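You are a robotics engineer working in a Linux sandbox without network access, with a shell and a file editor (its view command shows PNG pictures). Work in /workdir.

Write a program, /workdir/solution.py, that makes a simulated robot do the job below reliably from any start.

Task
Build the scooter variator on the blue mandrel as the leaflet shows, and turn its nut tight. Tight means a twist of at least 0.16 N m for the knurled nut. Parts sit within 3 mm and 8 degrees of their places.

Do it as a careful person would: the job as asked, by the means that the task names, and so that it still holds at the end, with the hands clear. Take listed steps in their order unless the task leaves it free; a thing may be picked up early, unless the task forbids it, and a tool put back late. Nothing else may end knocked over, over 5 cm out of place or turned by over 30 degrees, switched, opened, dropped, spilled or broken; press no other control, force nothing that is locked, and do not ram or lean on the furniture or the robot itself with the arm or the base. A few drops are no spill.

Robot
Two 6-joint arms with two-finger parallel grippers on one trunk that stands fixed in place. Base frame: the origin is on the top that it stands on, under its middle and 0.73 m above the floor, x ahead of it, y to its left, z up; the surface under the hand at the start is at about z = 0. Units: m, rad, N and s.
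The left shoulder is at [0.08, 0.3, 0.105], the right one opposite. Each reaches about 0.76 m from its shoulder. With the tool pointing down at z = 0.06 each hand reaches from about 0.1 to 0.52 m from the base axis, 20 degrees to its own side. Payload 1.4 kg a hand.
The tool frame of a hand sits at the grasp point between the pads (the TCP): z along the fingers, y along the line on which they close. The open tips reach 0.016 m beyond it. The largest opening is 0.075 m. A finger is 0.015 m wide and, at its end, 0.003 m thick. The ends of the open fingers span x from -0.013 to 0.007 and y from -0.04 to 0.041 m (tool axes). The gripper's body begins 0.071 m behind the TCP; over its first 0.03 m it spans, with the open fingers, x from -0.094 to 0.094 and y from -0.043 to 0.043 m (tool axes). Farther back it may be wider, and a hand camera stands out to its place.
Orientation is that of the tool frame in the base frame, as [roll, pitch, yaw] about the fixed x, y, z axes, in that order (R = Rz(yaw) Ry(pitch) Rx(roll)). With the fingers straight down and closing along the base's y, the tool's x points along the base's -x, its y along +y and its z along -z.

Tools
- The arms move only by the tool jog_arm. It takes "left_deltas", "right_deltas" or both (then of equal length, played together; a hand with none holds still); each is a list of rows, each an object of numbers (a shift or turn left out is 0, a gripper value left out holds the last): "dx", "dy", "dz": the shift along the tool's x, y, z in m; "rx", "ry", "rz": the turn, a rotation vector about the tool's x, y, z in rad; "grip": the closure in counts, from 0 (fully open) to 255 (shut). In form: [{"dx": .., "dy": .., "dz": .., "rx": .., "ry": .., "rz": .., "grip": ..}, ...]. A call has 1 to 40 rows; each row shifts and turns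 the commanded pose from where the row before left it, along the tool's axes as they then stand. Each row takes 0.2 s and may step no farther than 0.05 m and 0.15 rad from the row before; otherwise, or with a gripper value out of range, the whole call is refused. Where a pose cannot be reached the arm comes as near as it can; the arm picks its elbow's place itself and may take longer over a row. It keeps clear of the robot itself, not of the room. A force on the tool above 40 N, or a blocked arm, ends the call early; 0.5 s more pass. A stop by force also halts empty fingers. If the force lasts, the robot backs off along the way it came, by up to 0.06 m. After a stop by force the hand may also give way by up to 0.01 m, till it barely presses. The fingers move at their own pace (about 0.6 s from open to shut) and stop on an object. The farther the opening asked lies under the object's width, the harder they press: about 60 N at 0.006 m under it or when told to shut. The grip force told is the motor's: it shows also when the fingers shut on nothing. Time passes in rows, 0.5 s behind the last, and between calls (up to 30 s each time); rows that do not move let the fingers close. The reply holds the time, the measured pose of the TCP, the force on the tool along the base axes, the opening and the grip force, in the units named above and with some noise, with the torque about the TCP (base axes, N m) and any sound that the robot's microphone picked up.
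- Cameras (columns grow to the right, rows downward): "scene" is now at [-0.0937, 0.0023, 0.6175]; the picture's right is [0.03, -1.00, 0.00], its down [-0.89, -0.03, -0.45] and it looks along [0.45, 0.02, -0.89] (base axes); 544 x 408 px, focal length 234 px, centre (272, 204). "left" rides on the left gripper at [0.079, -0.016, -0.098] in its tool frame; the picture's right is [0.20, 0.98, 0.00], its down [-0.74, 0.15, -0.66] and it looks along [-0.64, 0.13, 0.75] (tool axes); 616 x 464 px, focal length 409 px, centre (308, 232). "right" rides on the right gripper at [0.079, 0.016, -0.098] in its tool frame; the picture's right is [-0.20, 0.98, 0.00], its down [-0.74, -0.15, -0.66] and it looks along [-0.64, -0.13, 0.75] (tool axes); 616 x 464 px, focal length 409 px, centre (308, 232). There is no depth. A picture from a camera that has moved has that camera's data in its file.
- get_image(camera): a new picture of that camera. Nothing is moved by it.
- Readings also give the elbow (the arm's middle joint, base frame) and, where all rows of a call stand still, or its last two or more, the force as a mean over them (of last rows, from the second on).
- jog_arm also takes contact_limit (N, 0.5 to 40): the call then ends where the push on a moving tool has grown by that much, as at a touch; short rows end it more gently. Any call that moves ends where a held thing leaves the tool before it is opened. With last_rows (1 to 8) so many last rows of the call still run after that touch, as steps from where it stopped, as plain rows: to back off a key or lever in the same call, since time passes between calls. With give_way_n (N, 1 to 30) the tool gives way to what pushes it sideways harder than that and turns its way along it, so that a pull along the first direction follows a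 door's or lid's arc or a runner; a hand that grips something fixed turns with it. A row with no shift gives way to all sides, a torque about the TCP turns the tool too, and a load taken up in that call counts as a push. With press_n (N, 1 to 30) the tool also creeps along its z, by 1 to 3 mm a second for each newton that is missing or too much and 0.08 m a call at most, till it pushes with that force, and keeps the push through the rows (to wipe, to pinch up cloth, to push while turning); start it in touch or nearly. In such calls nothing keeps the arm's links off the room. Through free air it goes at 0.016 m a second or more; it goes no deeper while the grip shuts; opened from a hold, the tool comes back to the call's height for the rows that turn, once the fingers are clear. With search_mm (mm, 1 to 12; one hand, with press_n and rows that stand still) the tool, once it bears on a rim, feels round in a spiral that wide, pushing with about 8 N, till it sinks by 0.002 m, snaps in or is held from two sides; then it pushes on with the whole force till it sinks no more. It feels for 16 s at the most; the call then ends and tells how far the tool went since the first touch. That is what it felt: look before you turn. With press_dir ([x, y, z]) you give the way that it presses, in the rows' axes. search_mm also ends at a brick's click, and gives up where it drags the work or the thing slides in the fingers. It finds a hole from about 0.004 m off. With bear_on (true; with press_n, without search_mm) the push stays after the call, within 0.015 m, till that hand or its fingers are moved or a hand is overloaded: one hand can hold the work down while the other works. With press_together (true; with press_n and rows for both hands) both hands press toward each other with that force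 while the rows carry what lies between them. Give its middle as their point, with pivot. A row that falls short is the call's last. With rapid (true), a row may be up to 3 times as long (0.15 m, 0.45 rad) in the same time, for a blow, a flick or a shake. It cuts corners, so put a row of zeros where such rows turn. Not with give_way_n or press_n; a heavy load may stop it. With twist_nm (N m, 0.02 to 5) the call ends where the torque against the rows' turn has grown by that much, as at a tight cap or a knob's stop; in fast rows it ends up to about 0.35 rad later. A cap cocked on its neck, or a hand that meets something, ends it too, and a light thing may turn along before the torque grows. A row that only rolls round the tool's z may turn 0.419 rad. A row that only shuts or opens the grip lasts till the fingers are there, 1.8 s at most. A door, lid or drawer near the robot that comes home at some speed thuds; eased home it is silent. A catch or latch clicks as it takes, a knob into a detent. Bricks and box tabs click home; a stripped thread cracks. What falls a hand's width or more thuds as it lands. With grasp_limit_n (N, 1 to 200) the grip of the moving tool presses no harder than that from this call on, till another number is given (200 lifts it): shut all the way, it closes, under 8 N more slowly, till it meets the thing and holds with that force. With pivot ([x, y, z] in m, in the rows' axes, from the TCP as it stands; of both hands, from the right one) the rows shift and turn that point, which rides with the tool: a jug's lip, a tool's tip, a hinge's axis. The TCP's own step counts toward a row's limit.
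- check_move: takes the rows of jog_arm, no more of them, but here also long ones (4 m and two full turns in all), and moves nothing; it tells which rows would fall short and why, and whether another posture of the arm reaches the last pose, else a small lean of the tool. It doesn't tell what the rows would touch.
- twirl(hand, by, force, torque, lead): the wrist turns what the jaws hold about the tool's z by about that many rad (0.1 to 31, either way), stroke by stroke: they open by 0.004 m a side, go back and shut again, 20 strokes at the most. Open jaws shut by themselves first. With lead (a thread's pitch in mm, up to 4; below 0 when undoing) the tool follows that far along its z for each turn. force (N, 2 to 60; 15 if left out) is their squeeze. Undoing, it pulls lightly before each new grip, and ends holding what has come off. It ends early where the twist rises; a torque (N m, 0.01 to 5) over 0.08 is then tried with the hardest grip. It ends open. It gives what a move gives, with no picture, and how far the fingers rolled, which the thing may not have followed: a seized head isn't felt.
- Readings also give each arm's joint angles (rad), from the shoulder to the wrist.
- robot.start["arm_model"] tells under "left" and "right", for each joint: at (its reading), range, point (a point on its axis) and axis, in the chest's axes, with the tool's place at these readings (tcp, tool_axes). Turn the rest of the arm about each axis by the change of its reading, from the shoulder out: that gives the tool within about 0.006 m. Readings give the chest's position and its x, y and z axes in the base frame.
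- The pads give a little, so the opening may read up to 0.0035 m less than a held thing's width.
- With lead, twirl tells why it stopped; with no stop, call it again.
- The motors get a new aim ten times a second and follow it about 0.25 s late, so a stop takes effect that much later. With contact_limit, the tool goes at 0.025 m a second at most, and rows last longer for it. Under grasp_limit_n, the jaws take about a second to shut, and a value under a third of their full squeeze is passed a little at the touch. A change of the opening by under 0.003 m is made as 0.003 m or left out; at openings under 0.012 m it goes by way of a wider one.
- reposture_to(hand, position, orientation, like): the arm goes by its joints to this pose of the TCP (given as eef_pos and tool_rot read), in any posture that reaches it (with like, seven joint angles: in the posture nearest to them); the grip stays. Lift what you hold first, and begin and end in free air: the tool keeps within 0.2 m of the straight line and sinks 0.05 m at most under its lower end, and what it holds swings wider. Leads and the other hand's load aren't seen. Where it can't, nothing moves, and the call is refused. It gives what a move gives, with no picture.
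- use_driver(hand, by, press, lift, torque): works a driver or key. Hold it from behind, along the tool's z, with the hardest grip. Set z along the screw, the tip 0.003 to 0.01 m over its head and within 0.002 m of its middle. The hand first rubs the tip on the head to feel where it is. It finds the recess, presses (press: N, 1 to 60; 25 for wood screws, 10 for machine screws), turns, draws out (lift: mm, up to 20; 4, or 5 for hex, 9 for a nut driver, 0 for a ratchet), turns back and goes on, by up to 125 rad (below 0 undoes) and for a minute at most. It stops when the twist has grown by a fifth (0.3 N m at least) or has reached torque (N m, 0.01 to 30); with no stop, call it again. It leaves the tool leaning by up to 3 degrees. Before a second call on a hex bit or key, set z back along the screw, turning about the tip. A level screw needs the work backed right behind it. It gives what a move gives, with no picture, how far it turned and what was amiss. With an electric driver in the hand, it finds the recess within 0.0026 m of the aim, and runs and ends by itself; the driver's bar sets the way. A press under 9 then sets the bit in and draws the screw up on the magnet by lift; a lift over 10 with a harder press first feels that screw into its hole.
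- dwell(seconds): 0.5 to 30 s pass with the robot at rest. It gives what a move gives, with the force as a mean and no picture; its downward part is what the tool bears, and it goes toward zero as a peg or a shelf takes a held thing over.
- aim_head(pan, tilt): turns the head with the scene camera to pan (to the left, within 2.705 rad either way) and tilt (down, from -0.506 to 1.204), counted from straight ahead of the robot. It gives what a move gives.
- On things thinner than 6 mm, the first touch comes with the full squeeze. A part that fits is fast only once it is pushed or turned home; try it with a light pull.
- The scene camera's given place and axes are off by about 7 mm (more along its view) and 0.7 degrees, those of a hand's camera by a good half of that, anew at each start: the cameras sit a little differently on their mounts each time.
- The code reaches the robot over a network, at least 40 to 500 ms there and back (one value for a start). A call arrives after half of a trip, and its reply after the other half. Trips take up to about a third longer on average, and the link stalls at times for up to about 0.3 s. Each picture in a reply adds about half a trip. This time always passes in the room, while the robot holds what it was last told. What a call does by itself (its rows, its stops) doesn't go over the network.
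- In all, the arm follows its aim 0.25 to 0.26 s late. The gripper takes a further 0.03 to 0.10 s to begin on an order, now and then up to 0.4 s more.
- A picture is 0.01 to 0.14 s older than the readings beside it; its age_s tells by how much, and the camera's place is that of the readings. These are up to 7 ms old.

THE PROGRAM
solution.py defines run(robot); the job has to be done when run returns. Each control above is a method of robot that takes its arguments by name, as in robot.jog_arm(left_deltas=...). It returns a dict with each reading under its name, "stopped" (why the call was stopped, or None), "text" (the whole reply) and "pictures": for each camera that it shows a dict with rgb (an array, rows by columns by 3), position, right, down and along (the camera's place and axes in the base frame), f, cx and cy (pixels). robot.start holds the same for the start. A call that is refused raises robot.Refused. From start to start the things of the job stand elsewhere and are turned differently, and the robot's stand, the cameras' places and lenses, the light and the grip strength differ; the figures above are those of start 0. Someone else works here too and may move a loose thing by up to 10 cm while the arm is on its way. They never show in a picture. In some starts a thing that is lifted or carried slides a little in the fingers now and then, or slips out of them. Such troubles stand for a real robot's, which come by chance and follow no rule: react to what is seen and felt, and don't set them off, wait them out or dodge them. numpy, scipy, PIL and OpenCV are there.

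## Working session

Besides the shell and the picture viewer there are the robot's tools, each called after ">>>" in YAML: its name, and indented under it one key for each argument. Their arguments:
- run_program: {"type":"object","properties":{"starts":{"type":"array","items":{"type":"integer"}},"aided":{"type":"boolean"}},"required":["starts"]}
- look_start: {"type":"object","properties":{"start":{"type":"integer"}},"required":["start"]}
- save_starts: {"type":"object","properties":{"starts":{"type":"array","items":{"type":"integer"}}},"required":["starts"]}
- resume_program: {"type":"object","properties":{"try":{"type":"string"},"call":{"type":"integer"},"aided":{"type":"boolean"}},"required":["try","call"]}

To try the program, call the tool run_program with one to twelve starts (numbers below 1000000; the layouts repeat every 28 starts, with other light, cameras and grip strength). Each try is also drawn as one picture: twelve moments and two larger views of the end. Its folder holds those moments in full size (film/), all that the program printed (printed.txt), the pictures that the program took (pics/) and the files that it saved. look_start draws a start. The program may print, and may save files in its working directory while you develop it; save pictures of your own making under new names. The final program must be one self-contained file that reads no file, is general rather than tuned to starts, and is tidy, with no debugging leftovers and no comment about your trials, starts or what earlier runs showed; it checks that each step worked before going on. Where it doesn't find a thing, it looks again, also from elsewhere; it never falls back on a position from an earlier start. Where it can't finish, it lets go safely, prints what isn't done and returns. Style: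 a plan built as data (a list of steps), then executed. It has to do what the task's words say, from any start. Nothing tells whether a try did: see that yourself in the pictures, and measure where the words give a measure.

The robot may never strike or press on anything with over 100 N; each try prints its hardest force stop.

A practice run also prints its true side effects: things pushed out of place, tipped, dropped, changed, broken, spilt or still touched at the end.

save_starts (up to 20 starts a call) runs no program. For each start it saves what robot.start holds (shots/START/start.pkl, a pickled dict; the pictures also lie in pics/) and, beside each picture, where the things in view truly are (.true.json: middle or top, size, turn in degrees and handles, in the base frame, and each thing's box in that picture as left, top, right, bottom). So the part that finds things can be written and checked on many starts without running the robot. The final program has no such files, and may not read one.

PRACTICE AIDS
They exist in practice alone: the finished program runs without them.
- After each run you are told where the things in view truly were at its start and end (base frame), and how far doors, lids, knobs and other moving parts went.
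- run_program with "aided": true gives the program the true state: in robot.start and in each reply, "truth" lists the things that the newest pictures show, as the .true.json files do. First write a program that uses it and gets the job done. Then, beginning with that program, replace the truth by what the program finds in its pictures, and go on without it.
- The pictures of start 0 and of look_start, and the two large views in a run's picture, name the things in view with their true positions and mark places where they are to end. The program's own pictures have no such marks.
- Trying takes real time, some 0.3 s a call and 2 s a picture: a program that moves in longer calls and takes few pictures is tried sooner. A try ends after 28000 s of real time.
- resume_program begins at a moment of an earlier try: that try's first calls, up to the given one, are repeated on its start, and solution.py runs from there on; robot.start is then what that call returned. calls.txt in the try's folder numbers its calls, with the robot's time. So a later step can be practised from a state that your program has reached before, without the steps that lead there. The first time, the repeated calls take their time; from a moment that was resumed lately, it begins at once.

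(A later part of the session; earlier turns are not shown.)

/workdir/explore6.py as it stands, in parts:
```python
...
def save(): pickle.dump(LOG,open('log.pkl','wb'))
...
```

>>> run_program:
  starts: [224,225,227,228,231,236,237,239,241,242,246,250]
  aided: false

```text
start 224: the program ran to its end; ended at 1141 s after 678 calls; force stops 0; side effects: none; picture: runs/031_start224/film.png
truly, at the start (base frame, m): blue mandrel middle [0.275, 0.045, 0.065], turned -90.0 degrees; finned fixed pulley middle [0.402, 0.12, 0.036], turned -93.0 degrees; brass shim middle [0.25, 0.141, 0.017], turned -88.0 degrees; steel boss middle [0.347, 0.294, 0.017], turned -45.0 degrees; sliding pulley middle [0.237, 0.26, 0.024], turned -3.0 degrees; orange roller middle [0.42, -0.02, 0.01], turned 79.0 degrees; orange roller middle [0.016, -0.137, 0.01], turned 27.0 degrees; orange roller middle [0.27, -0.094, 0.01], turned 146.0 degrees; orange roller middle [0.076, -0.026, 0.01], turned 45.0 degrees; orange roller middle [0.117, -0.163, 0.01], turned 153.0 degrees; orange roller middle [0.281, -0.038, 0.01], turned 26.0 degrees; gold ramp plate middle [0.359, -0.176, 0.009], turned 114.0 degrees; white slide middle [0.361, 0.0, 0.009], turned 108.0 degrees; white slide middle [0.116, -0.116, 0.009], turned -112.0 degrees; white slide middle [0.448, 0.03, 0.009], turned -6.0 degrees; dark spacer middle [0.153, -0.017, 0.005], turned 89.0 degrees
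truly, at the end (base frame, m): blue mandrel middle [0.219, 0.035, 0.065], turned -91.0 degrees; finned fixed pulley middle [0.408, 0.115, 0.036], turned -112.0 degrees; brass shim middle [0.25, 0.141, 0.017], turned -88.0 degrees; steel boss middle [-0.105, 0.14, 0.017], turned -180.0 degrees; sliding pulley middle [0.237, 0.26, 0.024], turned -3.0 degrees; orange roller middle [0.42, -0.02, 0.01], turned 79.0 degrees; orange roller middle [0.016, -0.137, 0.01], turned 27.0 degrees; orange roller middle [0.27, -0.094, 0.01], turned 146.0 degrees; orange roller middle [0.076, -0.026, 0.01], turned 45.0 degrees; orange roller middle [0.117, -0.163, 0.01], turned 153.0 degrees; orange roller middle [0.281, -0.038, 0.01], turned 26.0 degrees; gold ramp plate middle [0.359, -0.176, 0.009], turned 114.0 degrees; white slide middle [0.361, 0.0, 0.009], turned 108.0 degrees; white slide middle [0.116, -0.116, 0.009], turned -112.0 degrees; white slide middle [0.448, 0.03, 0.009], turned -6.0 degrees; dark spacer middle [0.153, -0.017, 0.005], turned 89.0 degrees
put on the fixed pulley: the fixed pulley is not in its place.
put on the fixed pulley: the fixed pulley was missed.
put on the fixed pulley: the fixed pulley is not in its place.
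put on the fixed pulley: the fixed pulley was missed.
put on the fixed pulley: the fixed pulley is not in its place.
put on the fixed pulley: the fixed pulley was missed.
put on the fixed pulley: the fixed pulley is not in its place.
put on the fixed pulley: the fixed pulley is not in its place.
Not done: put on the fixed pulley; put on the shim; put on the boss; make room round the stack; put on the sliding pulley; put in roller 1 of 6; put in roller 2 of 6; put in roller 3 of 6; put in roller 4 of 6; put in roller 5 of 6; put in roller 6 of 6; check the rollers; put on the ramp plate; true up the ramp plate; put on slide 1 of 3; put on slide 2 of 3; put on slide 3 of 3; put on the spacer; start the nut; turn the nut tight.

start 225: the program ran to its end; ended at 1943 s after 1076 calls; force stops 0; side effects: none; picture: runs/031_start225/film.png
truly, at the start (base frame, m): blue mandrel middle [0.326, 0.064, 0.065], turned -93.0 degrees; finned fixed pulley middle [0.447, 0.229, 0.036], turned -96.0 degrees; steel boss middle [0.207, 0.189, 0.017], turned -158.0 degrees; sliding pulley middle [0.224, 0.31, 0.024], turned 162.0 degrees; orange roller middle [0.292, -0.273, 0.01], turned 95.0 degrees; orange roller middle [0.235, 0.066, 0.01], turned -5.0 degrees; orange roller middle [0.168, -0.199, 0.01], turned 106.0 degrees; orange roller middle [0.373, -0.223, 0.01], turned -140.0 degrees; orange roller middle [0.439, -0.028, 0.01], turned -137.0 degrees; orange roller middle [0.217, -0.023, 0.01], turned -46.0 degrees; gold ramp plate middle [0.398, -0.105, 0.009], turned 179.0 degrees; white slide middle [0.112, -0.019, 0.009], turned 177.0 degrees; white slide middle [0.184, -0.082, 0.009], turned 138.0 degrees; white slide middle [0.128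, -0.158, 0.009], turned 47.0 degrees; dark spacer middle [0.437, 0.03, 0.005], turned -70.0 degrees; knurled nut middle [0.514, -0.231, 0.007], turned 179.0 degrees
truly, at the end (base frame, m): blue mandrel middle [0.326, 0.064, 0.065], turned -93.0 degrees; finned fixed pulley middle [0.326, 0.063, 0.044], turned -145.0 degrees; sliding pulley middle [0.325, 0.063, 0.078], turned 168.0 degrees; orange roller middle [0.298, 0.069, 0.077], turned 168.0 degrees; orange roller middle [0.307, 0.043, 0.077], turned 48.0 degrees; orange roller middle [0.334, 0.038, 0.077], turned -72.0 degrees; gold ramp plate middle [0.325, 0.064, 0.096], turned 168.0 degrees; white slide middle [0.352, 0.039, 0.095], turned -43.0 degrees; white slide middle [0.333, 0.099, 0.095], turned 78.0 degrees; white slide middle [0.291, 0.053, 0.095], turned -162.0 degrees; dark spacer middle [0.325, 0.064, 0.11], turned -42.0 degrees; knurled nut middle [0.326, 0.064, 0.123], turned -52.0 degrees; copper head gasket middle [0.23, -0.427, 0.018], turned -90.0 degrees; gasket rest middle [0.23, -0.375, 0.009], turned -90.0 degrees; green base gasket middle [0.23, -0.323, 0.018], turned -90.0 degrees; black finned cylinder middle [0.4, -0.351, 0.034], turned -90.0 degrees
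put in roller 5 of 6: the roller is not in its place.
The variator is built and its nut is tight.

start 227: the program ran to its end; ended at 2556 s after 1281 calls; force stops 0; side effects: none; picture: runs/031_start227/film.png
truly, at the start (base frame, m): blue mandrel middle [0.328, 0.046, 0.065], turned -83.0 degrees; finned fixed pulley middle [0.432, 0.218, 0.036], turned -114.0 degrees; brass shim middle [0.163, 0.114, 0.017], turned -82.0 degrees; steel boss middle [0.322, 0.175, 0.017], turned -180.0 degrees; sliding pulley middle [0.209, 0.266, 0.024], turned 161.0 degrees; orange roller middle [0.241, -0.008, 0.01], turned -92.0 degrees; orange roller middle [0.53, -0.252, 0.01], turned 55.0 degrees; orange roller middle [0.152, -0.167, 0.01], turned 162.0 degrees; orange roller middle [0.375, -0.249, 0.01], turned -32.0 degrees; orange roller middle [0.229, 0.103, 0.01], turned 89.0 degrees; gold ramp plate middle [0.368, -0.146, 0.009], turned 46.0 degrees; white slide middle [0.525, -0.208, 0.009], turned -29.0 degrees; dark spacer middle [0.147, 0.045, 0.005], turned 115.0 degrees; knurled nut middle [0.457, -0.245, 0.007], turned -157.0 degrees; black finned cylinder middle [0.4, -0.351, 0.034], turned -90.0 degrees; pulley rest middle [0.432, 0.218, 0.022], turned -114.0 degrees
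truly, at the end (base frame, m): blue mandrel middle [0.328, 0.046, 0.065], turned -83.0 degrees; finned fixed pulley middle [0.328, 0.046, 0.044], turned -12.0 degrees; sliding pulley middle [0.327, 0.046, 0.078], turned 47.0 degrees; orange roller middle [0.308, 0.025, 0.077], turned 47.0 degrees; orange roller middle [0.301, 0.052, 0.077], turned 167.0 degrees; gold ramp plate middle [0.327, 0.046, 0.096], turned 48.0 degrees; white slide middle [0.335, 0.081, 0.095], turned 77.0 degrees; white slide middle [0.292, 0.035, 0.095], turned -163.0 degrees; white slide middle [0.353, 0.022, 0.095], turned -42.0 degrees; dark spacer middle [0.327, 0.046, 0.11], turned 145.0 degrees; knurled nut middle [0.328, 0.046, 0.123], turned -27.0 degrees; copper head gasket middle [0.23, -0.427, 0.018], turned -90.0 degrees; gasket rest middle [0.23, -0.375, 0.009], turned -90.0 degrees; green base gasket middle [0.23, -0.323, 0.018], turned -90.0 degrees; black finned cylinder middle [0.4, -0.351, 0.034], turned -90.0 degrees; black reed valve middle [0.315, -0.79, 0.028], turned -90.0 degrees
truly, parts that move: door lever turns from 0 (shut) to 40 (open) degrees: -0 at the start, -0 to -0 on the way, -0 at the end
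put in roller 6 of 6: the roller is not seen in its seat.
The variator is built and its nut is tight.

start 228: the program ran to its end; ended at 1892 s after 1082 calls; force stops 0; side effects: none; picture: runs/031_start228/film.png
truly, at the start (base frame, m): blue mandrel middle [0.352, 0.021, 0.065], turned -83.0 degrees; finned fixed pulley middle [0.433, 0.23, 0.036], turned -91.0 degrees; brass shim middle [0.24, 0.065, 0.017], turned -68.0 degrees; steel boss middle [0.183, -0.161, 0.017], turned 67.0 degrees; sliding pulley middle [0.294, 0.273, 0.024], turned 92.0 degrees; orange roller middle [0.441, -0.043, 0.01], turned 175.0 degrees; orange roller middle [0.282, -0.231, 0.008], turned -2.0 degrees; orange roller middle [0.178, 0.25, 0.01], turned 50.0 degrees; orange roller middle [0.402, -0.086, 0.01], turned -93.0 degrees; orange roller middle [0.489, -0.246, 0.01], turned 58.0 degrees; orange roller middle [0.145, 0.019, 0.01], turned -98.0 degrees; gold ramp plate middle [0.385, -0.176, 0.009], turned 91.0 degrees; white slide middle [0.325, -0.101, 0.009], turned -129.0 degrees; white slide middle [0.488, -0.188, 0.009], turned -4.0 degrees; white slide middle [0.231, 0.009, 0.009], turned 102.0 degrees; dark spacer middle [0.157, 0.197, 0.005], turned -162.0 degrees
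truly, at the end (base frame, m): blue mandrel middle [0.403, 0.061, 0.065], turned -87.0 degrees; finned fixed pulley middle [0.404, 0.061, 0.044], turned -96.0 degrees; sliding pulley middle [0.403, 0.061, 0.078], turned -6.0 degrees; orange roller middle [0.376, 0.064, 0.077], turned -6.0 degrees; orange roller middle [0.386, 0.039, 0.077], turned -126.0 degrees; gold ramp plate middle [0.403, 0.061, 0.096], turned 114.0 degrees; white slide middle [0.399, 0.025, 0.095], turned -95.0 degrees; white slide middle [0.374, 0.082, 0.095], turned 144.0 degrees; dark spacer middle [0.403, 0.061, 0.11], turned 174.0 degrees; knurled nut middle [0.403, 0.061, 0.123], turned 122.0 degrees; copper head gasket middle [0.23, -0.427, 0.018], turned -90.0 degrees; gasket rest middle [0.23, -0.375, 0.009], turned -90.0 degrees; green base gasket middle [0.23, -0.323, 0.018], turned -90.0 degrees; black finned cylinder middle [0.4, -0.351, 0.034], turned -90.0 degrees; black reed valve middle [0.315, -0.79, 0.028], turned -90.0 degrees; reed valve rest middle [0.315, -0.79, 0.015], turned -90.0 degrees
put on slide 2 of 3: the slide is not seen in its seat.
The variator is built and its nut is tight.

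start 231: the program ran to its end; ended at 1684 s after 1185 calls; force stops 0; side effects: none; picture: runs/031_start231/film.png
truly, at the start (base frame, m): blue mandrel middle [0.342, 0.046, 0.065], turned 168.0 degrees; finned fixed pulley middle [0.441, 0.222, 0.036], turned -99.0 degrees; brass shim middle [0.259, 0.155, 0.017], turned -101.0 degrees; steel boss middle [0.451, -0.116, 0.017], turned -113.0 degrees; sliding pulley middle [0.282, 0.308, 0.024], turned -14.0 degrees; orange roller middle [0.435, 0.099, 0.01], turned 10.0 degrees; orange roller middle [0.059, -0.057, 0.01], turned -66.0 degrees; orange roller middle [0.131, 0.025, 0.01], turned 143.0 degrees; orange roller middle [0.485, -0.263, 0.01], turned -95.0 degrees; orange roller middle [0.13, -0.148, 0.01], turned -161.0 degrees; orange roller middle [0.412, -0.218, 0.01], turned 157.0 degrees; gold ramp plate middle [0.364, -0.094, 0.009], turned 149.0 degrees; white slide middle [0.181, 0.003, 0.009], turned 63.0 degrees; white slide middle [0.195, -0.237, 0.009], turned -117.0 degrees; white slide middle [0.45, -0.164, 0.009], turned 161.0 degrees; dark spacer middle [0.115, 0.176, 0.005], turned 108.0 degrees
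truly, at the end (base frame, m): blue mandrel middle [0.286, 0.065, 0.065], turned 164.0 degrees; finned fixed pulley middle [0.286, 0.065, 0.044], turned -144.0 degrees; sliding pulley middle [0.286, 0.065, 0.078], turned -74.0 degrees; orange roller middle [0.259, 0.071, 0.077], turned 166.0 degrees; orange roller middle [0.267, 0.046, 0.077], turned -134.0 degrees; gold ramp plate middle [0.286, 0.065, 0.096], turned 166.0 degrees; white slide middle [0.294, 0.101, 0.095], turned 74.0 degrees; white slide middle [0.312, 0.04, 0.095], turned -44.0 degrees; white slide middle [0.251, 0.056, 0.095], turned -163.0 degrees; dark spacer middle [0.286, 0.065, 0.11], turned 92.0 degrees; knurled nut middle [0.286, 0.065, 0.123], turned -174.0 degrees; copper head gasket middle [0.23, -0.427, 0.018], turned -90.0 degrees; gasket rest middle [0.23, -0.375, 0.009], turned -90.0 degrees; green base gasket middle [0.23, -0.323, 0.018], turned -90.0 degrees; black finned cylinder middle [0.4, -0.351, 0.034], turned -90.0 degrees; black reed valve middle [0.315, -0.79, 0.028], turned -90.0 degrees
put on the fixed pulley: the mandrel is not seen.
The variator is built and its nut is tight.

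start 236: the program ran to its end; ended at 2089 s after 1345 calls; force stops 0; side effects: none; picture: runs/031_start236/film.png
truly, at the start (base frame, m): blue mandrel middle [0.297, 0.131, 0.065], turned -98.0 degrees; finned fixed pulley middle [0.431, 0.317, 0.036], turned -96.0 degrees; brass shim middle [0.168, 0.147, 0.017], turned -63.0 degrees; sliding pulley middle [0.245, 0.331, 0.024], turned -94.0 degrees; orange roller middle [0.143, 0.082, 0.01], turned 91.0 degrees; orange roller middle [0.074, 0.035, 0.01], turned 116.0 degrees; orange roller middle [0.177, 0.015, 0.01], turned 115.0 degrees; orange roller middle [0.346, -0.089, 0.01], turned 88.0 degrees; gold ramp plate middle [0.438, 0.138, 0.009], turned 26.0 degrees; white slide middle [0.322, -0.141, 0.009], turned -152.0 degrees; white slide middle [0.455, -0.138, 0.009], turned -53.0 degrees; white slide middle [0.523, -0.103, 0.009], turned -25.0 degrees; dark spacer middle [0.348, 0.026, 0.005], turned -143.0 degrees; knurled nut middle [0.393, -0.072, 0.007], turned -143.0 degrees; black finned cylinder middle [0.4, -0.251, 0.034], turned -90.0 degrees; pulley rest middle [0.431, 0.317, 0.022], turned -96.0 degrees
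truly, at the end (base frame, m): blue mandrel middle [0.297, 0.13, 0.065], turned -98.0 degrees; finned fixed pulley middle [0.297, 0.131, 0.044], turned -157.0 degrees; sliding pulley middle [0.297, 0.13, 0.078], turned 177.0 degrees; orange roller middle [0.282, 0.108, 0.077], turned -123.0 degrees; orange roller middle [0.269, 0.131, 0.077], turned 177.0 degrees; gold ramp plate middle [0.296, 0.131, 0.096], turned 57.0 degrees; white slide middle [0.298, 0.167, 0.095], turned 88.0 degrees; white slide middle [0.327, 0.111, 0.095], turned -32.0 degrees; white slide middle [0.264, 0.114, 0.095], turned -153.0 degrees; dark spacer middle [0.297, 0.13, 0.11], turned -168.0 degrees; knurled nut middle [0.297, 0.13, 0.123], turned -91.0 degrees; dome nut middle [0.225, -0.462, 0.013], turned -90.0 degrees; dome nut middle [0.225, -0.415, 0.013], turned -90.0 degrees; copper head gasket middle [0.23, -0.327, 0.018], turned -90.0 degrees; gasket rest middle [0.23, -0.275, 0.009], turned -90.0 degrees; silver cylinder head middle [0.425, -0.665, 0.017], turned -90.0 degrees
The variator is built and its nut is tight.

start 237: the program ran to its end; ended at 1665 s after 972 calls; force stops 0; side effects: none; picture: runs/031_start237/film.png
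truly, at the start (base frame, m): blue mandrel middle [0.339, 0.133, 0.065], turned -86.0 degrees; finned fixed pulley middle [0.364, 0.316, 0.036], turned -81.0 degrees; brass shim middle [0.186, 0.183, 0.017], turned -115.0 degrees; steel boss middle [0.102, 0.129, 0.017], turned 68.0 degrees; sliding pulley middle [0.198, 0.375, 0.024], turned -35.0 degrees; orange roller middle [0.371, -0.009, 0.01], turned 70.0 degrees; orange roller middle [0.316, -0.098, 0.01], turned -140.0 degrees; orange roller middle [0.155, 0.012, 0.01], turned -145.0 degrees; orange roller middle [0.497, -0.102, 0.01], turned 25.0 degrees; orange roller middle [0.19, 0.127, 0.01], turned -104.0 degrees; orange roller middle [0.21, 0.079, 0.01], turned -51.0 degrees; gold ramp plate middle [0.463, 0.113, 0.009], turned 176.0 degrees; white slide middle [0.127, -0.092, 0.009], turned -1.0 degrees; white slide middle [0.362, -0.058, 0.009], turned 180.0 degrees; white slide middle [0.405, -0.084, 0.009], turned -56.0 degrees; dark spacer middle [0.416, -0.039, 0.005], turned -54.0 degrees
truly, at the end (base frame, m): blue mandrel middle [0.339, 0.132, 0.065], turned -87.0 degrees; finned fixed pulley middle [0.338, 0.132, 0.044], turned 24.0 degrees; sliding pulley middle [0.338, 0.133, 0.078], turned -179.0 degrees; orange roller middle [0.312, 0.132, 0.077], turned 180.0 degrees; orange roller middle [0.325, 0.11, 0.077], turned 60.0 degrees; gold ramp plate middle [0.338, 0.132, 0.096], turned -179.0 degrees; white slide middle [0.37, 0.115, 0.095], turned -29.0 degrees; white slide middle [0.338, 0.169, 0.095], turned 91.0 degrees; white slide middle [0.307, 0.114, 0.095], turned -148.0 degrees; dark spacer middle [0.338, 0.132, 0.11], turned -46.0 degrees; knurled nut middle [0.339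, 0.132, 0.123], turned 113.0 degrees; dome nut middle [0.225, -0.462, 0.013], turned -90.0 degrees; dome nut middle [0.225, -0.415, 0.013], turned -90.0 degrees; copper head gasket middle [0.23, -0.327, 0.018], turned -90.0 degrees; pulley rest middle [0.364, 0.316, 0.022], turned -81.0 degrees; gasket rest middle [0.23, -0.275, 0.009], turned -90.0 degrees
The variator is built and its nut is tight.

start 239: the program ran to its end; ended at 2424 s after 1354 calls; force stops 0; side effects: none; picture: runs/031_start239/film.png
truly, at the start (base frame, m): blue mandrel middle [0.373, 0.138, 0.065], turned -106.0 degrees; finned fixed pulley middle [0.417, 0.289, 0.036], turned -92.0 degrees; brass shim middle [0.229, 0.246, 0.017], turned -62.0 degrees; steel boss middle [0.257, 0.126, 0.017], turned 53.0 degrees; sliding pulley middle [0.37, 0.424, 0.024], turned -180.0 degrees; orange roller middle [0.259, 0.192, 0.01], turned -166.0 degrees; orange roller middle [0.202, 0.191, 0.01], turned -91.0 degrees; orange roller middle [0.492, -0.064, 0.01], turned 3.0 degrees; orange roller middle [0.104, 0.166, 0.01], turned -15.0 degrees; orange roller middle [0.341, -0.148, 0.01], turned 41.0 degrees; orange roller middle [0.264, 0.085, 0.01], turned -10.0 degrees; gold ramp plate middle [0.405, -0.02, 0.009], turned -88.0 degrees; white slide middle [0.415, -0.122, 0.009], turned -176.0 degrees; white slide middle [0.489, -0.208, 0.009], turned -34.0 degrees; white slide middle [0.596, -0.117, 0.009], turned -15.0 degrees; dark spacer middle [0.495, 0.026, 0.005], turned 136.0 degrees
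truly, at the end (base frame, m): blue mandrel middle [0.373, 0.138, 0.065], turned -106.0 degrees; finned fixed pulley middle [0.373, 0.138, 0.044], turned -96.0 degrees; sliding pulley middle [0.373, 0.137, 0.078], turned 122.0 degrees; orange roller middle [0.361, 0.113, 0.077], turned 62.0 degrees; orange roller middle [0.346, 0.137, 0.077], turned 3.0 degrees; gold ramp plate middle [0.374, 0.137, 0.096], turned -118.0 degrees; white slide middle [0.341, 0.154, 0.095], turned 152.0 degrees; white slide middle [0.375, 0.101, 0.095], turned -89.0 degrees; dark spacer middle [0.374, 0.138, 0.11], turned 27.0 degrees; knurled nut middle [0.373, 0.138, 0.123], turned 167.0 degrees; dome nut middle [0.225, -0.462, 0.013], turned -90.0 degrees; dome nut middle [0.225, -0.415, 0.013], turned -90.0 degrees; copper head gasket middle [0.23, -0.327, 0.018], turned -90.0 degrees; black reed valve middle [0.315, -0.69, 0.028], turned -90.0 degrees; reed valve rest middle [0.315, -0.69, 0.015], turned -90.0 degrees; gasket rest middle [0.23, -0.275, 0.009], turned -90.0 degrees
put in roller 1 of 6: the roller is not in its place.
put on slide 3 of 3: the slide is held askew.
The variator is built and its nut is tight.

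start 241: the program ran to its end; ended at 1800 s after 1127 calls; force stops 0; side effects: none; picture: runs/031_start241/film.png
truly, at the start (base frame, m): blue mandrel middle [0.352, 0.129, 0.065], turned -101.0 degrees; finned fixed pulley middle [0.43, 0.287, 0.036], turned -101.0 degrees; steel boss middle [0.447, 0.073, 0.017], turned 157.0 degrees; sliding pulley middle [0.166, 0.389, 0.024], turned 91.0 degrees; orange roller middle [0.213, 0.087, 0.01], turned 112.0 degrees; orange roller middle [0.421, -0.12, 0.01], turned 83.0 degrees; orange roller middle [0.511, -0.16, 0.01], turned -101.0 degrees; orange roller middle [0.311, -0.008, 0.01], turned 99.0 degrees; orange roller middle [0.38, -0.142, 0.01], turned 20.0 degrees; gold ramp plate middle [0.404, -0.015, 0.009], turned -85.0 degrees; white slide middle [0.302, -0.21, 0.009], turned 7.0 degrees; white slide middle [0.49, 0.134, 0.009], turned -130.0 degrees; dark spacer middle [0.165, 0.205, 0.005], turned 89.0 degrees; knurled nut middle [0.404, 0.406, 0.007], turned -41.0 degrees; black finned cylinder middle [0.4, -0.251, 0.034], turned -90.0 degrees; pulley rest middle [0.43, 0.287, 0.022], turned -101.0 degrees
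truly, at the end (base frame, m): blue mandrel middle [0.351, 0.129, 0.065], turned -101.0 degrees; finned fixed pulley middle [0.352, 0.13, 0.044], turned 1.0 degrees; sliding pulley middle [0.351, 0.129, 0.078], turned -61.0 degrees; orange roller middle [0.324, 0.13, 0.077], turned 178.0 degrees; orange roller middle [0.337, 0.105, 0.077], turned -120.0 degrees; gold ramp plate middle [0.351, 0.129, 0.096], turned -61.0 degrees; white slide middle [0.383, 0.111, 0.095], turned -31.0 degrees; white slide middle [0.351, 0.166, 0.095], turned 89.0 degrees; white slide middle [0.32, 0.112, 0.095], turned -151.0 degrees; dark spacer middle [0.352, 0.13, 0.11], turned 59.0 degrees; knurled nut middle [0.351, 0.129, 0.123], turned -51.0 degrees; dome nut middle [0.225, -0.462, 0.013], turned -90.0 degrees; dome nut middle [0.225, -0.415, 0.013], turned -90.0 degrees; copper head gasket middle [0.23, -0.327, 0.018], turned -90.0 degrees; reed valve rest middle [0.315, -0.69, 0.015], turned -90.0 degrees; gasket rest middle [0.23, -0.275, 0.009], turned -90.0 degrees
truly, parts that move: door lever turns from 0 (shut) to 40 (open) degrees: -0 at the start, -0 to -0 on the way, -0 at the end
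The variator is built and its nut is tight.

start 242: the program ran to its end; ended at 1741 s after 1227 calls; force stops 0; side effects: none; picture: runs/031_start242/film.png
truly, at the start (base frame, m): blue mandrel middle [0.334, 0.124, 0.065], turned -89.0 degrees; finned fixed pulley middle [0.394, 0.282, 0.036], turned -100.0 degrees; brass shim middle [0.234, 0.217, 0.017], turned -66.0 degrees; steel boss middle [0.203, 0.103, 0.017], turned 151.0 degrees; sliding pulley middle [0.219, 0.396, 0.024], turned 22.0 degrees; orange roller middle [0.141, 0.125, 0.01], turned -132.0 degrees; orange roller middle [0.489, -0.057, 0.01], turned 121.0 degrees; orange roller middle [0.333, 0.039, 0.01], turned 2.0 degrees; orange roller middle [0.173, -0.001, 0.01], turned -70.0 degrees; orange roller middle [0.311, -0.019, 0.01], turned 84.0 degrees; orange roller middle [0.417, -0.08, 0.01], turned 19.0 degrees; gold ramp plate middle [0.405, 0.003, 0.009], turned -84.0 degrees; white slide middle [0.128, 0.051, 0.009], turned 29.0 degrees; white slide middle [0.059, -0.074, 0.009], turned -156.0 degrees; white slide middle [0.502, 0.202, 0.009], turned 7.0 degrees; dark spacer middle [0.424, 0.088, 0.005], turned -137.0 degrees
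truly, at the end (base frame, m): blue mandrel middle [0.334, 0.124, 0.065], turned -89.0 degrees; finned fixed pulley middle [0.334, 0.123, 0.044], turned 1.0 degrees; sliding pulley middle [0.334, 0.124, 0.078], turned -59.0 degrees; orange roller middle [0.348, 0.1, 0.077], turned -59.0 degrees; orange roller middle [0.306, 0.123, 0.077], turned -180.0 degrees; orange roller middle [0.32, 0.099, 0.077], turned -119.0 degrees; gold ramp plate middle [0.334, 0.124, 0.096], turned -58.0 degrees; white slide middle [0.333, 0.16, 0.095], turned 91.0 degrees; white slide middle [0.365, 0.106, 0.095], turned -29.0 degrees; white slide middle [0.303, 0.105, 0.095], turned -151.0 degrees; dark spacer middle [0.334, 0.124, 0.11], turned 128.0 degrees; knurled nut middle [0.334, 0.124, 0.123], turned -56.0 degrees; dome nut middle [0.225, -0.462, 0.013], turned -90.0 degrees; dome nut middle [0.225, -0.415, 0.013], turned -90.0 degrees; copper head gasket middle [0.23, -0.327, 0.018], turned -90.0 degrees; gasket rest middle [0.23, -0.275, 0.009], turned -90.0 degrees
put on the sliding pulley: the sliding pulley is not in its place.
put in roller 2 of 6: the roller is not seen in its seat.
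The variator is built and its nut is tight.

start 246: the program ran to its end; ended at 1782 s after 1076 calls; force stops 1, the hardest at 40 N; side effects: none; picture: runs/031_start246/film.png
truly, at the start (base frame, m): blue mandrel middle [0.348, 0.022, 0.065], turned -91.0 degrees; finned fixed pulley middle [0.442, 0.202, 0.036], turned -87.0 degrees; brass shim middle [0.191, 0.105, 0.017], turned -97.0 degrees; steel boss middle [0.391, 0.316, 0.017], turned 109.0 degrees; sliding pulley middle [0.191, 0.243, 0.024], turned -156.0 degrees; orange roller middle [0.134, 0.016, 0.01], turned 24.0 degrees; orange roller middle [0.245, 0.0, 0.01], turned 70.0 degrees; orange roller middle [0.114, -0.163, 0.01], turned 66.0 degrees; orange roller middle [0.182, -0.214, 0.01], turned -111.0 degrees; orange roller middle [0.555, -0.287, 0.01], turned 120.0 degrees; orange roller middle [0.283, 0.142, 0.01], turned 84.0 degrees; gold ramp plate middle [0.42, -0.104, 0.009], turned -110.0 degrees; white slide middle [0.398, -0.186, 0.009], turned 130.0 degrees; white slide middle [0.459, -0.198, 0.009], turned -124.0 degrees; white slide middle [0.167, -0.165, 0.009], turned 152.0 degrees; dark spacer middle [0.513, -0.17, 0.005], turned 162.0 degrees
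truly, at the end (base frame, m): blue mandrel middle [0.348, 0.023, 0.065], turned -93.0 degrees; finned fixed pulley middle [0.348, 0.023, 0.044], turned 10.0 degrees; sliding pulley middle [0.348, 0.022, 0.078], turned -134.0 degrees; orange roller middle [0.355, -0.004, 0.077], turned 106.0 degrees; orange roller middle [0.329, 0.003, 0.077], turned -136.0 degrees; orange roller middle [0.322, 0.029, 0.077], turned 166.0 degrees; gold ramp plate middle [0.348, 0.022, 0.096], turned -134.0 degrees; white slide middle [0.382, 0.032, 0.095], turned 16.0 degrees; white slide middle [0.339, -0.013, 0.095], turned -108.0 degrees; white slide middle [0.322, 0.048, 0.095], turned 136.0 degrees; dark spacer middle [0.348, 0.022, 0.11], turned 160.0 degrees; knurled nut middle [0.348, 0.023, 0.123], turned -125.0 degrees; copper head gasket middle [0.23, -0.427, 0.018], turned -90.0 degrees; gasket rest middle [0.23, -0.375, 0.009], turned -90.0 degrees; green base gasket middle [0.23, -0.323, 0.018], turned -90.0 degrees; black finned cylinder middle [0.4, -0.351, 0.034], turned -90.0 degrees
put in roller 3 of 6: the roller is not seen in its seat.
put in roller 6 of 6: the roller is held askew.
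The variator is built and its nut is tight.

start 250: the program ran to its end; ended at 2135 s after 1096 calls; force stops 0; side effects: none; picture: runs/031_start250/film.png
truly, at the start (base frame, m): blue mandrel middle [0.325, 0.045, 0.065], turned -88.0 degrees; finned fixed pulley middle [0.452, 0.208, 0.036], turned -97.0 degrees; brass shim middle [0.275, 0.147, 0.017], turned -120.0 degrees; steel boss middle [0.235, 0.032, 0.017], turned 3.0 degrees; sliding pulley middle [0.269, 0.27, 0.024], turned -107.0 degrees; orange roller middle [0.311, -0.287, 0.01], turned -147.0 degrees; orange roller middle [0.44, 0.073, 0.01], turned -157.0 degrees; orange roller middle [0.387, -0.041, 0.01], turned 122.0 degrees; orange roller middle [0.463, -0.051, 0.01], turned -178.0 degrees; orange roller middle [0.085, -0.147, 0.01], turned 28.0 degrees; orange roller middle [0.498, 0.068, 0.01], turned 107.0 degrees; gold ramp plate middle [0.415, -0.136, 0.009], turned -83.0 degrees; white slide middle [0.496, -0.062, 0.009], turned 3.0 degrees; white slide middle [0.425, -0.269, 0.009], turned -52.0 degrees; white slide middle [0.403, -0.216, 0.009], turned 63.0 degrees; dark spacer middle [0.334, -0.092, 0.005], turned -7.0 degrees
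truly, at the end (base frame, m): blue mandrel middle [0.325, 0.045, 0.065], turned -88.0 degrees; finned fixed pulley middle [0.325, 0.045, 0.044], turned -143.0 degrees; sliding pulley middle [0.325, 0.045, 0.078], turned 168.0 degrees; orange roller middle [0.307, 0.025, 0.077], turned -132.0 degrees; orange roller middle [0.298, 0.05, 0.077], turned 169.0 degrees; gold ramp plate middle [0.325, 0.045, 0.096], turned 168.0 degrees; white slide middle [0.352, 0.02, 0.095], turned -42.0 degrees; white slide middle [0.29, 0.033, 0.095], turned -162.0 degrees; white slide middle [0.332, 0.081, 0.095], turned 78.0 degrees; dark spacer middle [0.325, 0.045, 0.11], turned 0.0 degrees; knurled nut middle [0.325, 0.045, 0.123], turned -87.0 degrees; copper head gasket middle [0.23, -0.427, 0.018], turned -90.0 degrees; gasket rest middle [0.23, -0.375, 0.009], turned -90.0 degrees; green base gasket middle [0.23, -0.323, 0.018], turned -90.0 degrees; black finned cylinder middle [0.4, -0.351, 0.034], turned -90.0 degrees; black reed valve middle [0.315, -0.79, 0.028], turned -90.0 degrees
put on the boss: the boss is not in its place.
put in roller 2 of 6: the left arm stopped: out of reach.
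put in roller 6 of 6: the roller is not seen in its seat.
put on the ramp plate: the left arm stopped: stopped in row 6 (left hand): the held thing left the tool; the commanded pose is now the measured one.
The variator is built and its nut is tight.
```

```bash
cd /workdir && cat runs/031_start224/printed.txt | head -30; ls runs/031_start224 runs/031_start224/film; ls runs/031_start224/pics | wc -l; head -c 3000 runs/031_start224/calls.txt
```

```text
put on the fixed pulley: the fixed pulley is not in its place.
put on the fixed pulley: the fixed pulley was missed.
put on the fixed pulley: the fixed pulley is not in its place.
put on the fixed pulley: the fixed pulley was missed.
put on the fixed pulley: the fixed pulley is not in its place.
put on the fixed pulley: the fixed pulley was missed.
put on the fixed pulley: the fixed pulley is not in its place.
put on the fixed pulley: the fixed pulley is not in its place.
Not done: put on the fixed pulley; put on the shim; put on the boss; make room round the stack; put on the sliding pulley; put in roller 1 of 6; put in roller 2 of 6; put in roller 3 of 6; put in roller 4 of 6; put in roller 5 of 6; put in roller 6 of 6; check the rollers; put on the ramp plate; true up the ramp plate; put on slide 1 of 3; put on slide 2 of 3; put on slide 3 of 3; put on the spacer; start the nut; turn the nut tight.
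runs/031_start224:
calls.txt
film
film.png
pics
printed.txt
solution.py

runs/031_start224/film:
00_0s.png
01_31s.png
02_68s.png
03_100s.png
04_153s.png
05_245s.png
06_387s.png
07_552s.png
08_729s.png
09_853s.png
10_1005s.png
11_1141s.png
290
1 0.9 s reposture_to
2 3.8 s jog_arm
3 4.9 s jog_arm
4 5.3 s get_image
5 7.2 s jog_arm
6 7.6 s check_move
7 10.9 s jog_arm
8 12.0 s reposture_to
9 13.1 s reposture_to
10 16.1 s jog_arm
11 17.2 s jog_arm
12 17.6 s get_image
13 19.5 s jog_arm
14 19.9 s check_move
15 23.6 s jog_arm
16 24.7 s reposture_to
17 25.1 s get_image
18 27.0 s check_move
19 31.1 s jog_arm
20 32.2 s reposture_to
21 32.6 s get_image
22 33.2 s check_move
23 35.5 s jog_arm
24 36.5 s reposture_to
25 36.9 s get_image
26 37.5 s check_move
27 40.0 s jog_arm
28 41.1 s reposture_to
29 41.4 s get_image
30 42.0 s check_move
31 44.7 s jog_arm
32 45.8 s reposture_to
33 46.2 s get_image
34 46.8 s check_move
35 49.8 s jog_arm
36 50.9 s reposture_to
37 51.3 s get_image
38 51.9 s check_move
39 55.8 s jog_arm
40 56.9 s reposture_to
41 57.2 s get_image
42 57.8 s check_move
43 61.9 s jog_arm
44 63.0 s reposture_to
45 63.4 s get_image
46 64.0 s check_move
47 67.8 s jog_arm
48 68.9 s reposture_to
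49 69.3 s get_image
50 69.9 s check_move
51 73.0 s jog_arm
52 74.1 s reposture_to
53 74.5 s get_image
54 75.0 s check_move
55 78.3 s jog_arm
56 79.4 s reposture_to
57 79.8 s get_image
58 80.4 s check_move
59 83.9 s jog_arm
60 85.0 s reposture_to
61 85.3 s get_image
62 85.9 s check_move
63 89.2 s jog_arm
64 90.3 s reposture_to
65 90.7 s get_image
66 91.3 s check_move
67 93.6 s jog_arm
68 94.7 s reposture_to
69 95.0 s get_image
70 95.6 s check_move
71 98.7 s jog_arm
72 99.8 s reposture_to
73 100.2 s get_image
74 100.7 s check_move
75 103.4 s jog_arm
76 104.5 s reposture_to
77 104.9 s get_image
78 105.5 s check_move
79 108.0 s jog_arm
80 109.0 s reposture_to
81 109.4 s get_image
82 110.0 s check_move
83 114.7 s jog_arm
84 115.8 s reposture_to
85 116.2 s get_image
86 116.8 s check_move
87 125.1 s jog_arm
88 126.2 s reposture_to
89 127.7 s check_move
90 131.6 s jog_arm
91 132.7 s reposture_to
92 133.1 s get_image
93 133.7 s check_move
94 137.2 s jog_arm
95 138.3 s reposture_to
96 138.7 s get_image
97 139.2 s check_move
98 142.7 s jog_arm
99 143.8 s reposture_to
100 144.2 s get_image
101 144.8 s check_move
102 147.5 s jog_arm
103 148.6 s reposture_to
104 148.9 s get_image
105 149.5 s check_move
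106 152.6 s jog_arm
107 153.7 s reposture_to
108 154.1 s get_image
109 154.7 s check_move
110 157.4 s jog_arm
111 158.4 s reposture_to
112 158.8 s get_image
113 159.4 s check_move
114 163.1 s jog_arm
115 164.2 s reposture_to
116 164.6 s get_image
117 165.2 s check_move
118 170.9 s jog_arm
119 171.9 s reposture_to
120 172.3 s get_image
121 172.9 s check_move
122 176.6 s jog_arm
123 177.7 s reposture_to
124 178.1 s get_image
125 178.6 s check_move
126 181.1 s jog_arm
127 182.2 s reposture_to
128 182.6 s get_image
129 183.2 s check_move
130 185.7 s jog_arm
131 186.8 s reposture_to
132 187.1 s get_image
133 187.9 s check_move
134 194.4 s jog_arm
135 195.5 s reposture_to
136 195.9 s get_image
137 196.5 s check_move
138 199.4 s jog_arm
139 200.5 s reposture_to
140 200.8 s get_image
141 201.4 s check_move
142 205.5 s jog_arm
143
```

View /workdir/runs/031_start224/film.png

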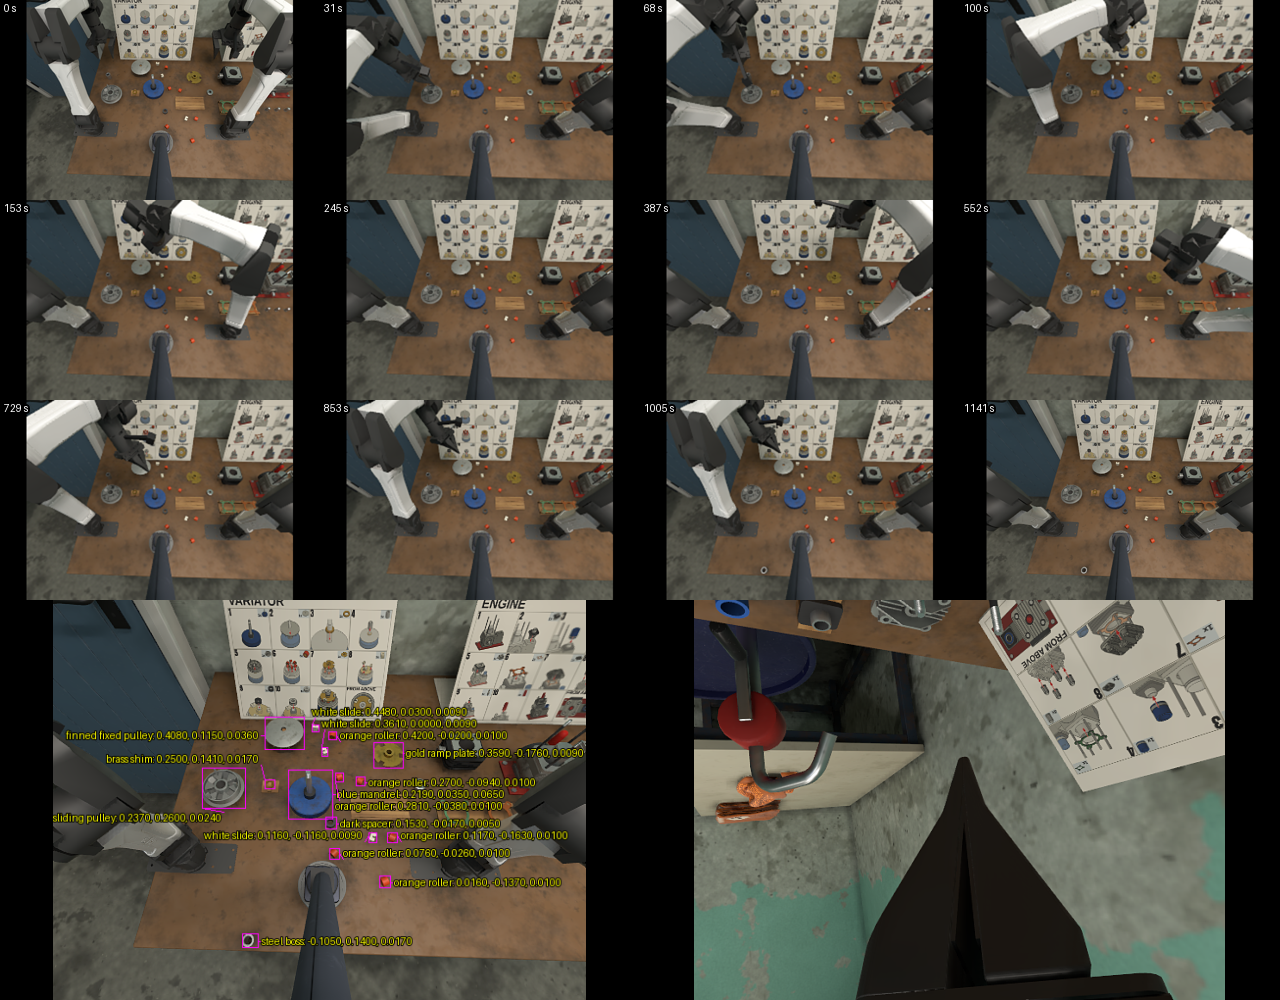

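```bash
cd /workdir && python - <<'E'
from PIL import Image
import glob
fs=sorted(glob.glob('runs/031_start224/film/*.png'))
ims=[Image.open(f) for f in fs]
print(ims[0].size)
sel=[0,5,8,9,10,11]
w,h=ims[0].size
M=Image.new('RGB',(w*3,h*2))
for i,k in enumerate(sel): M.paste(ims[k],((i%3)*w,(i//3)*h))
M.save('v/m.png')
E
awk '$2>690' runs/031_start224/calls.txt | awk '{printf "%s:%s:%s ", $1,$2,$4}' | fold -w 200; ls runs/031_start224/pics | grep png | tail -70 | tr '\n' ' '
```

```text
(640, 400)
414:692.4:jog_arm 415:693.5:reposture_to 416:693.9:get_image 417:694.5:check_move 418:697.0:jog_arm 419:698.0:reposture_to 420:698.4:get_image 421:699.0:check_move 422:702.3:jog_arm 423:703.4:repostur
e_to 424:703.8:get_image 425:704.5:check_move 426:711.1:jog_arm 427:712.2:reposture_to 428:720.8:check_move 429:725.7:jog_arm 430:726.8:reposture_to 431:727.2:get_image 432:728.3:check_move 433:728.8:
check_move 434:729.2:check_move 435:729.6:check_move 436:734.1:jog_arm 437:735.2:reposture_to 438:735.5:get_image 439:738.1:dwell 440:740.0:dwell 441:741.1:jog_arm 442:741.6:check_move 443:746.2:jog_a
rm 444:747.3:reposture_to 445:747.7:get_image 446:748.3:check_move 447:750.4:jog_arm 448:751.5:reposture_to 449:751.8:get_image 450:752.5:check_move 451:759.6:jog_arm 452:760.7:reposture_to 453:761.1:
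get_image 454:762.4:check_move 455:767.3:jog_arm 456:768.4:reposture_to 457:768.7:get_image 458:770.9:jog_arm 459:771.3:check_move 460:776.0:jog_arm 461:777.1:reposture_to 462:779.0:jog_arm 463:779.4:
get_image 464:780.7:jog_arm 465:781.2:check_move 466:784.5:jog_arm 467:785.5:reposture_to 468:787.2:jog_arm 469:789.1:jog_arm 470:791.0:jog_arm 471:792.9:jog_arm 472:794.0:reposture_to 473:795.9:jog_a
rm 474:796.2:get_image 475:798.4:jog_arm 476:798.8:get_image 477:801.0:jog_arm 478:802.5:jog_arm 479:804.4:dwell 480:805.6:jog_arm 481:807.5:jog_arm 482:809.4:dwell 483:810.5:jog_arm 484:812.0:jog_arm
 485:812.4:check_move 486:815.3:jog_arm 487:816.4:reposture_to 488:816.8:get_image 489:817.4:check_move 490:819.5:jog_arm 491:820.6:reposture_to 492:820.9:get_image 493:821.6:check_move 494:828.9:jog_
arm 495:830.0:reposture_to 496:830.3:get_image 497:831.6:check_move 498:836.5:jog_arm 499:837.5:reposture_to 500:837.9:get_image 501:840.5:dwell 502:842.4:dwell 503:843.5:jog_arm 504:844.0:check_move 
505:848.5:jog_arm 506:849.6:reposture_to 507:849.9:get_image 508:850.5:check_move 509:852.6:jog_arm 510:853.7:reposture_to 511:854.1:get_image 512:854.7:check_move 513:861.8:jog_arm 514:862.9:repostur
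e_to 515:863.3:get_image 516:864.6:check_move 517:869.5:jog_arm 518:870.5:reposture_to 519:870.9:get_image 520:872.4:check_move 521:873.7:jog_arm 522:874.1:check_move 523:876.8:jog_arm 524:877.9:repos
ture_to 525:879.4:jog_arm 526:881.2:jog_arm 527:883.1:jog_arm 528:883.5:get_image 529:885.7:jog_arm 530:886.1:get_image 531:888.6:jog_arm 532:889.9:jog_arm 533:892.4:jog_arm 534:892.8:get_image 535:89
3.5:check_move 536:895.8:check_move 537:904.7:jog_arm 538:906.8:jog_arm 539:907.9:reposture_to 540:908.2:get_image 541:908.9:check_move 542:910.9:jog_arm 543:912.8:jog_arm 544:914.1:jog_arm 545:916.2:
jog_arm 546:916.6:get_image 547:918.4:jog_arm 548:919.0:check_move 549:927.9:jog_arm 550:929.0:reposture_to 551:930.8:jog_arm 552:931.2:get_image 553:932.6:jog_arm 554:933.0:check_move 555:936.5:jog_a
rm 556:937.6:reposture_to 557:939.3:jog_arm 558:941.2:jog_arm 559:943.1:jog_arm 560:943.4:get_image 561:945.6:jog_arm 562:947.5:jog_arm 563:947.9:get_image 564:950.1:jog_arm 565:952.0:jog_arm 566:953.
9:jog_arm 567:955.4:jog_arm 568:957.2:dwell 569:958.8:jog_arm 570:960.7:jog_arm 571:962.6:dwell 572:963.9:jog_arm 573:964.4:check_move 574:967.0:jog_arm 575:968.1:reposture_to 576:968.5:get_image 577:
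969.1:check_move 578:971.2:jog_arm 579:972.3:reposture_to 580:972.6:get_image 581:973.3:check_move 582:980.6:jog_arm 583:981.7:reposture_to 584:982.1:get_image 585:983.4:check_move 586:988.3:jog_arm 5
87:989.4:reposture_to 588:989.8:get_image 589:992.5:dwell 590:994.3:dwell 591:995.4:jog_arm 592:995.9:check_move 593:1000.4:jog_arm 594:1001.5:reposture_to 595:1001.9:get_image 596:1002.5:check_move 5
97:1004.6:jog_arm 598:1005.6:reposture_to 599:1006.0:get_image 600:1006.7:check_move 601:1013.8:jog_arm 602:1014.9:reposture_to 603:1015.3:get_image 604:1016.6:check_move 605:1021.5:jog_arm 606:1022.6
:reposture_to 607:1023.0:get_image 608:1024.5:check_move 609:1024.9:check_move 610:1025.3:check_move 611:1025.8:check_move 612:1026.3:check_move 613:1026.7:check_move 614:1027.2:check_move 615:1028.7:
jog_arm 616:1029.1:check_move 617:1033.6:jog_arm 618:1034.7:reposture_to 619:1036.6:jog_arm 620:1037.0:get_image 621:1038.3:jog_arm 622:1039.1:check_move 623:1046.0:jog_arm 624:1047.1:reposture_to 625
:1049.0:jog_arm 626:1050.5:jog_arm 627:1052.3:jog_arm 628:1054.2:jog_arm 629:1056.1:jog_arm 630:1056.5:get_image 631:1058.9:jog_arm 632:1060.8:jog_arm 633:1062.3:jog_arm 634:1064.2:dwell 635:1065.5:jo
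g_arm 636:1067.3:jog_arm 637:1069.2:dwell 638:1070.5:jog_arm 639:1071.0:check_move 640:1073.9:jog_arm 641:1075.0:reposture_to 642:1075.3:get_image 643:1076.0:check_move 644:1083.3:jog_arm 645:1084.4:r
eposture_to 646:1084.8:get_image 647:1085.4:check_move 648:1087.5:jog_arm 649:1088.5:reposture_to 650:1088.9:get_image 651:1090.2:check_move 652:1094.7:jog_arm 653:1095.8:reposture_to 654:1096.2:get_i
mage 655:1099.0:dwell 656:1100.9:dwell 657:1102.0:jog_arm 658:1102.5:check_move 659:1107.2:jog_arm 660:1108.2:reposture_to 661:1108.6:get_image 662:1109.2:check_move 663:1111.3:jog_arm 664:1112.4:repo
sture_to 665:1112.8:get_image 666:1113.5:check_move 667:1120.6:jog_arm 668:1121.7:reposture_to 669:1122.0:get_image 670:1123.4:check_move 671:1128.3:jog_arm 672:1129.4:reposture_to 673:1129.7:get_imag
e 674:1132.6:dwell 675:1133.0:check_move 676:1137.5:jog_arm 677:1138.6:reposture_to 678:1140.5:dwell 355_right.png 359_right.png 363_right.png 367_right.png 371_right.png 376_right.png 384_left.png 388_left.png 392_left.png 396_left.png 400_left.png 404_left.png 408_left.png 413_left.png 417_left.png 421_left.png 426_left.png 430_left.png 438_right.png 442_right.png 446_right.png 450_right.png 454_right.png 458_right.png 463_right.png 467_right.png 471_right.png 478_left.png 486_left.png 493_left.png 497_left.png 501_left.png 506_left.png 512_left.png 523_left.png 525_left.png 538_left.png 542_left.png 546_left.png 550_left.png 557_left.png 562_left.png 566_left.png 570_left.png 579_left.png 581_left.png 585_left.png 592_left.png 598_left.png 604_left.png 612_left.png 615_left.png 629_left.png 633_left.png 637_left.png 641_left.png 648_left.png 653_left.png 657_left.png 661_left.png 674_left.png 684_left.png 697_left.png 701_left.png 705_left.png 709_left.png 716_left.png 720_left.png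 725_left.png 729_left.png 
```

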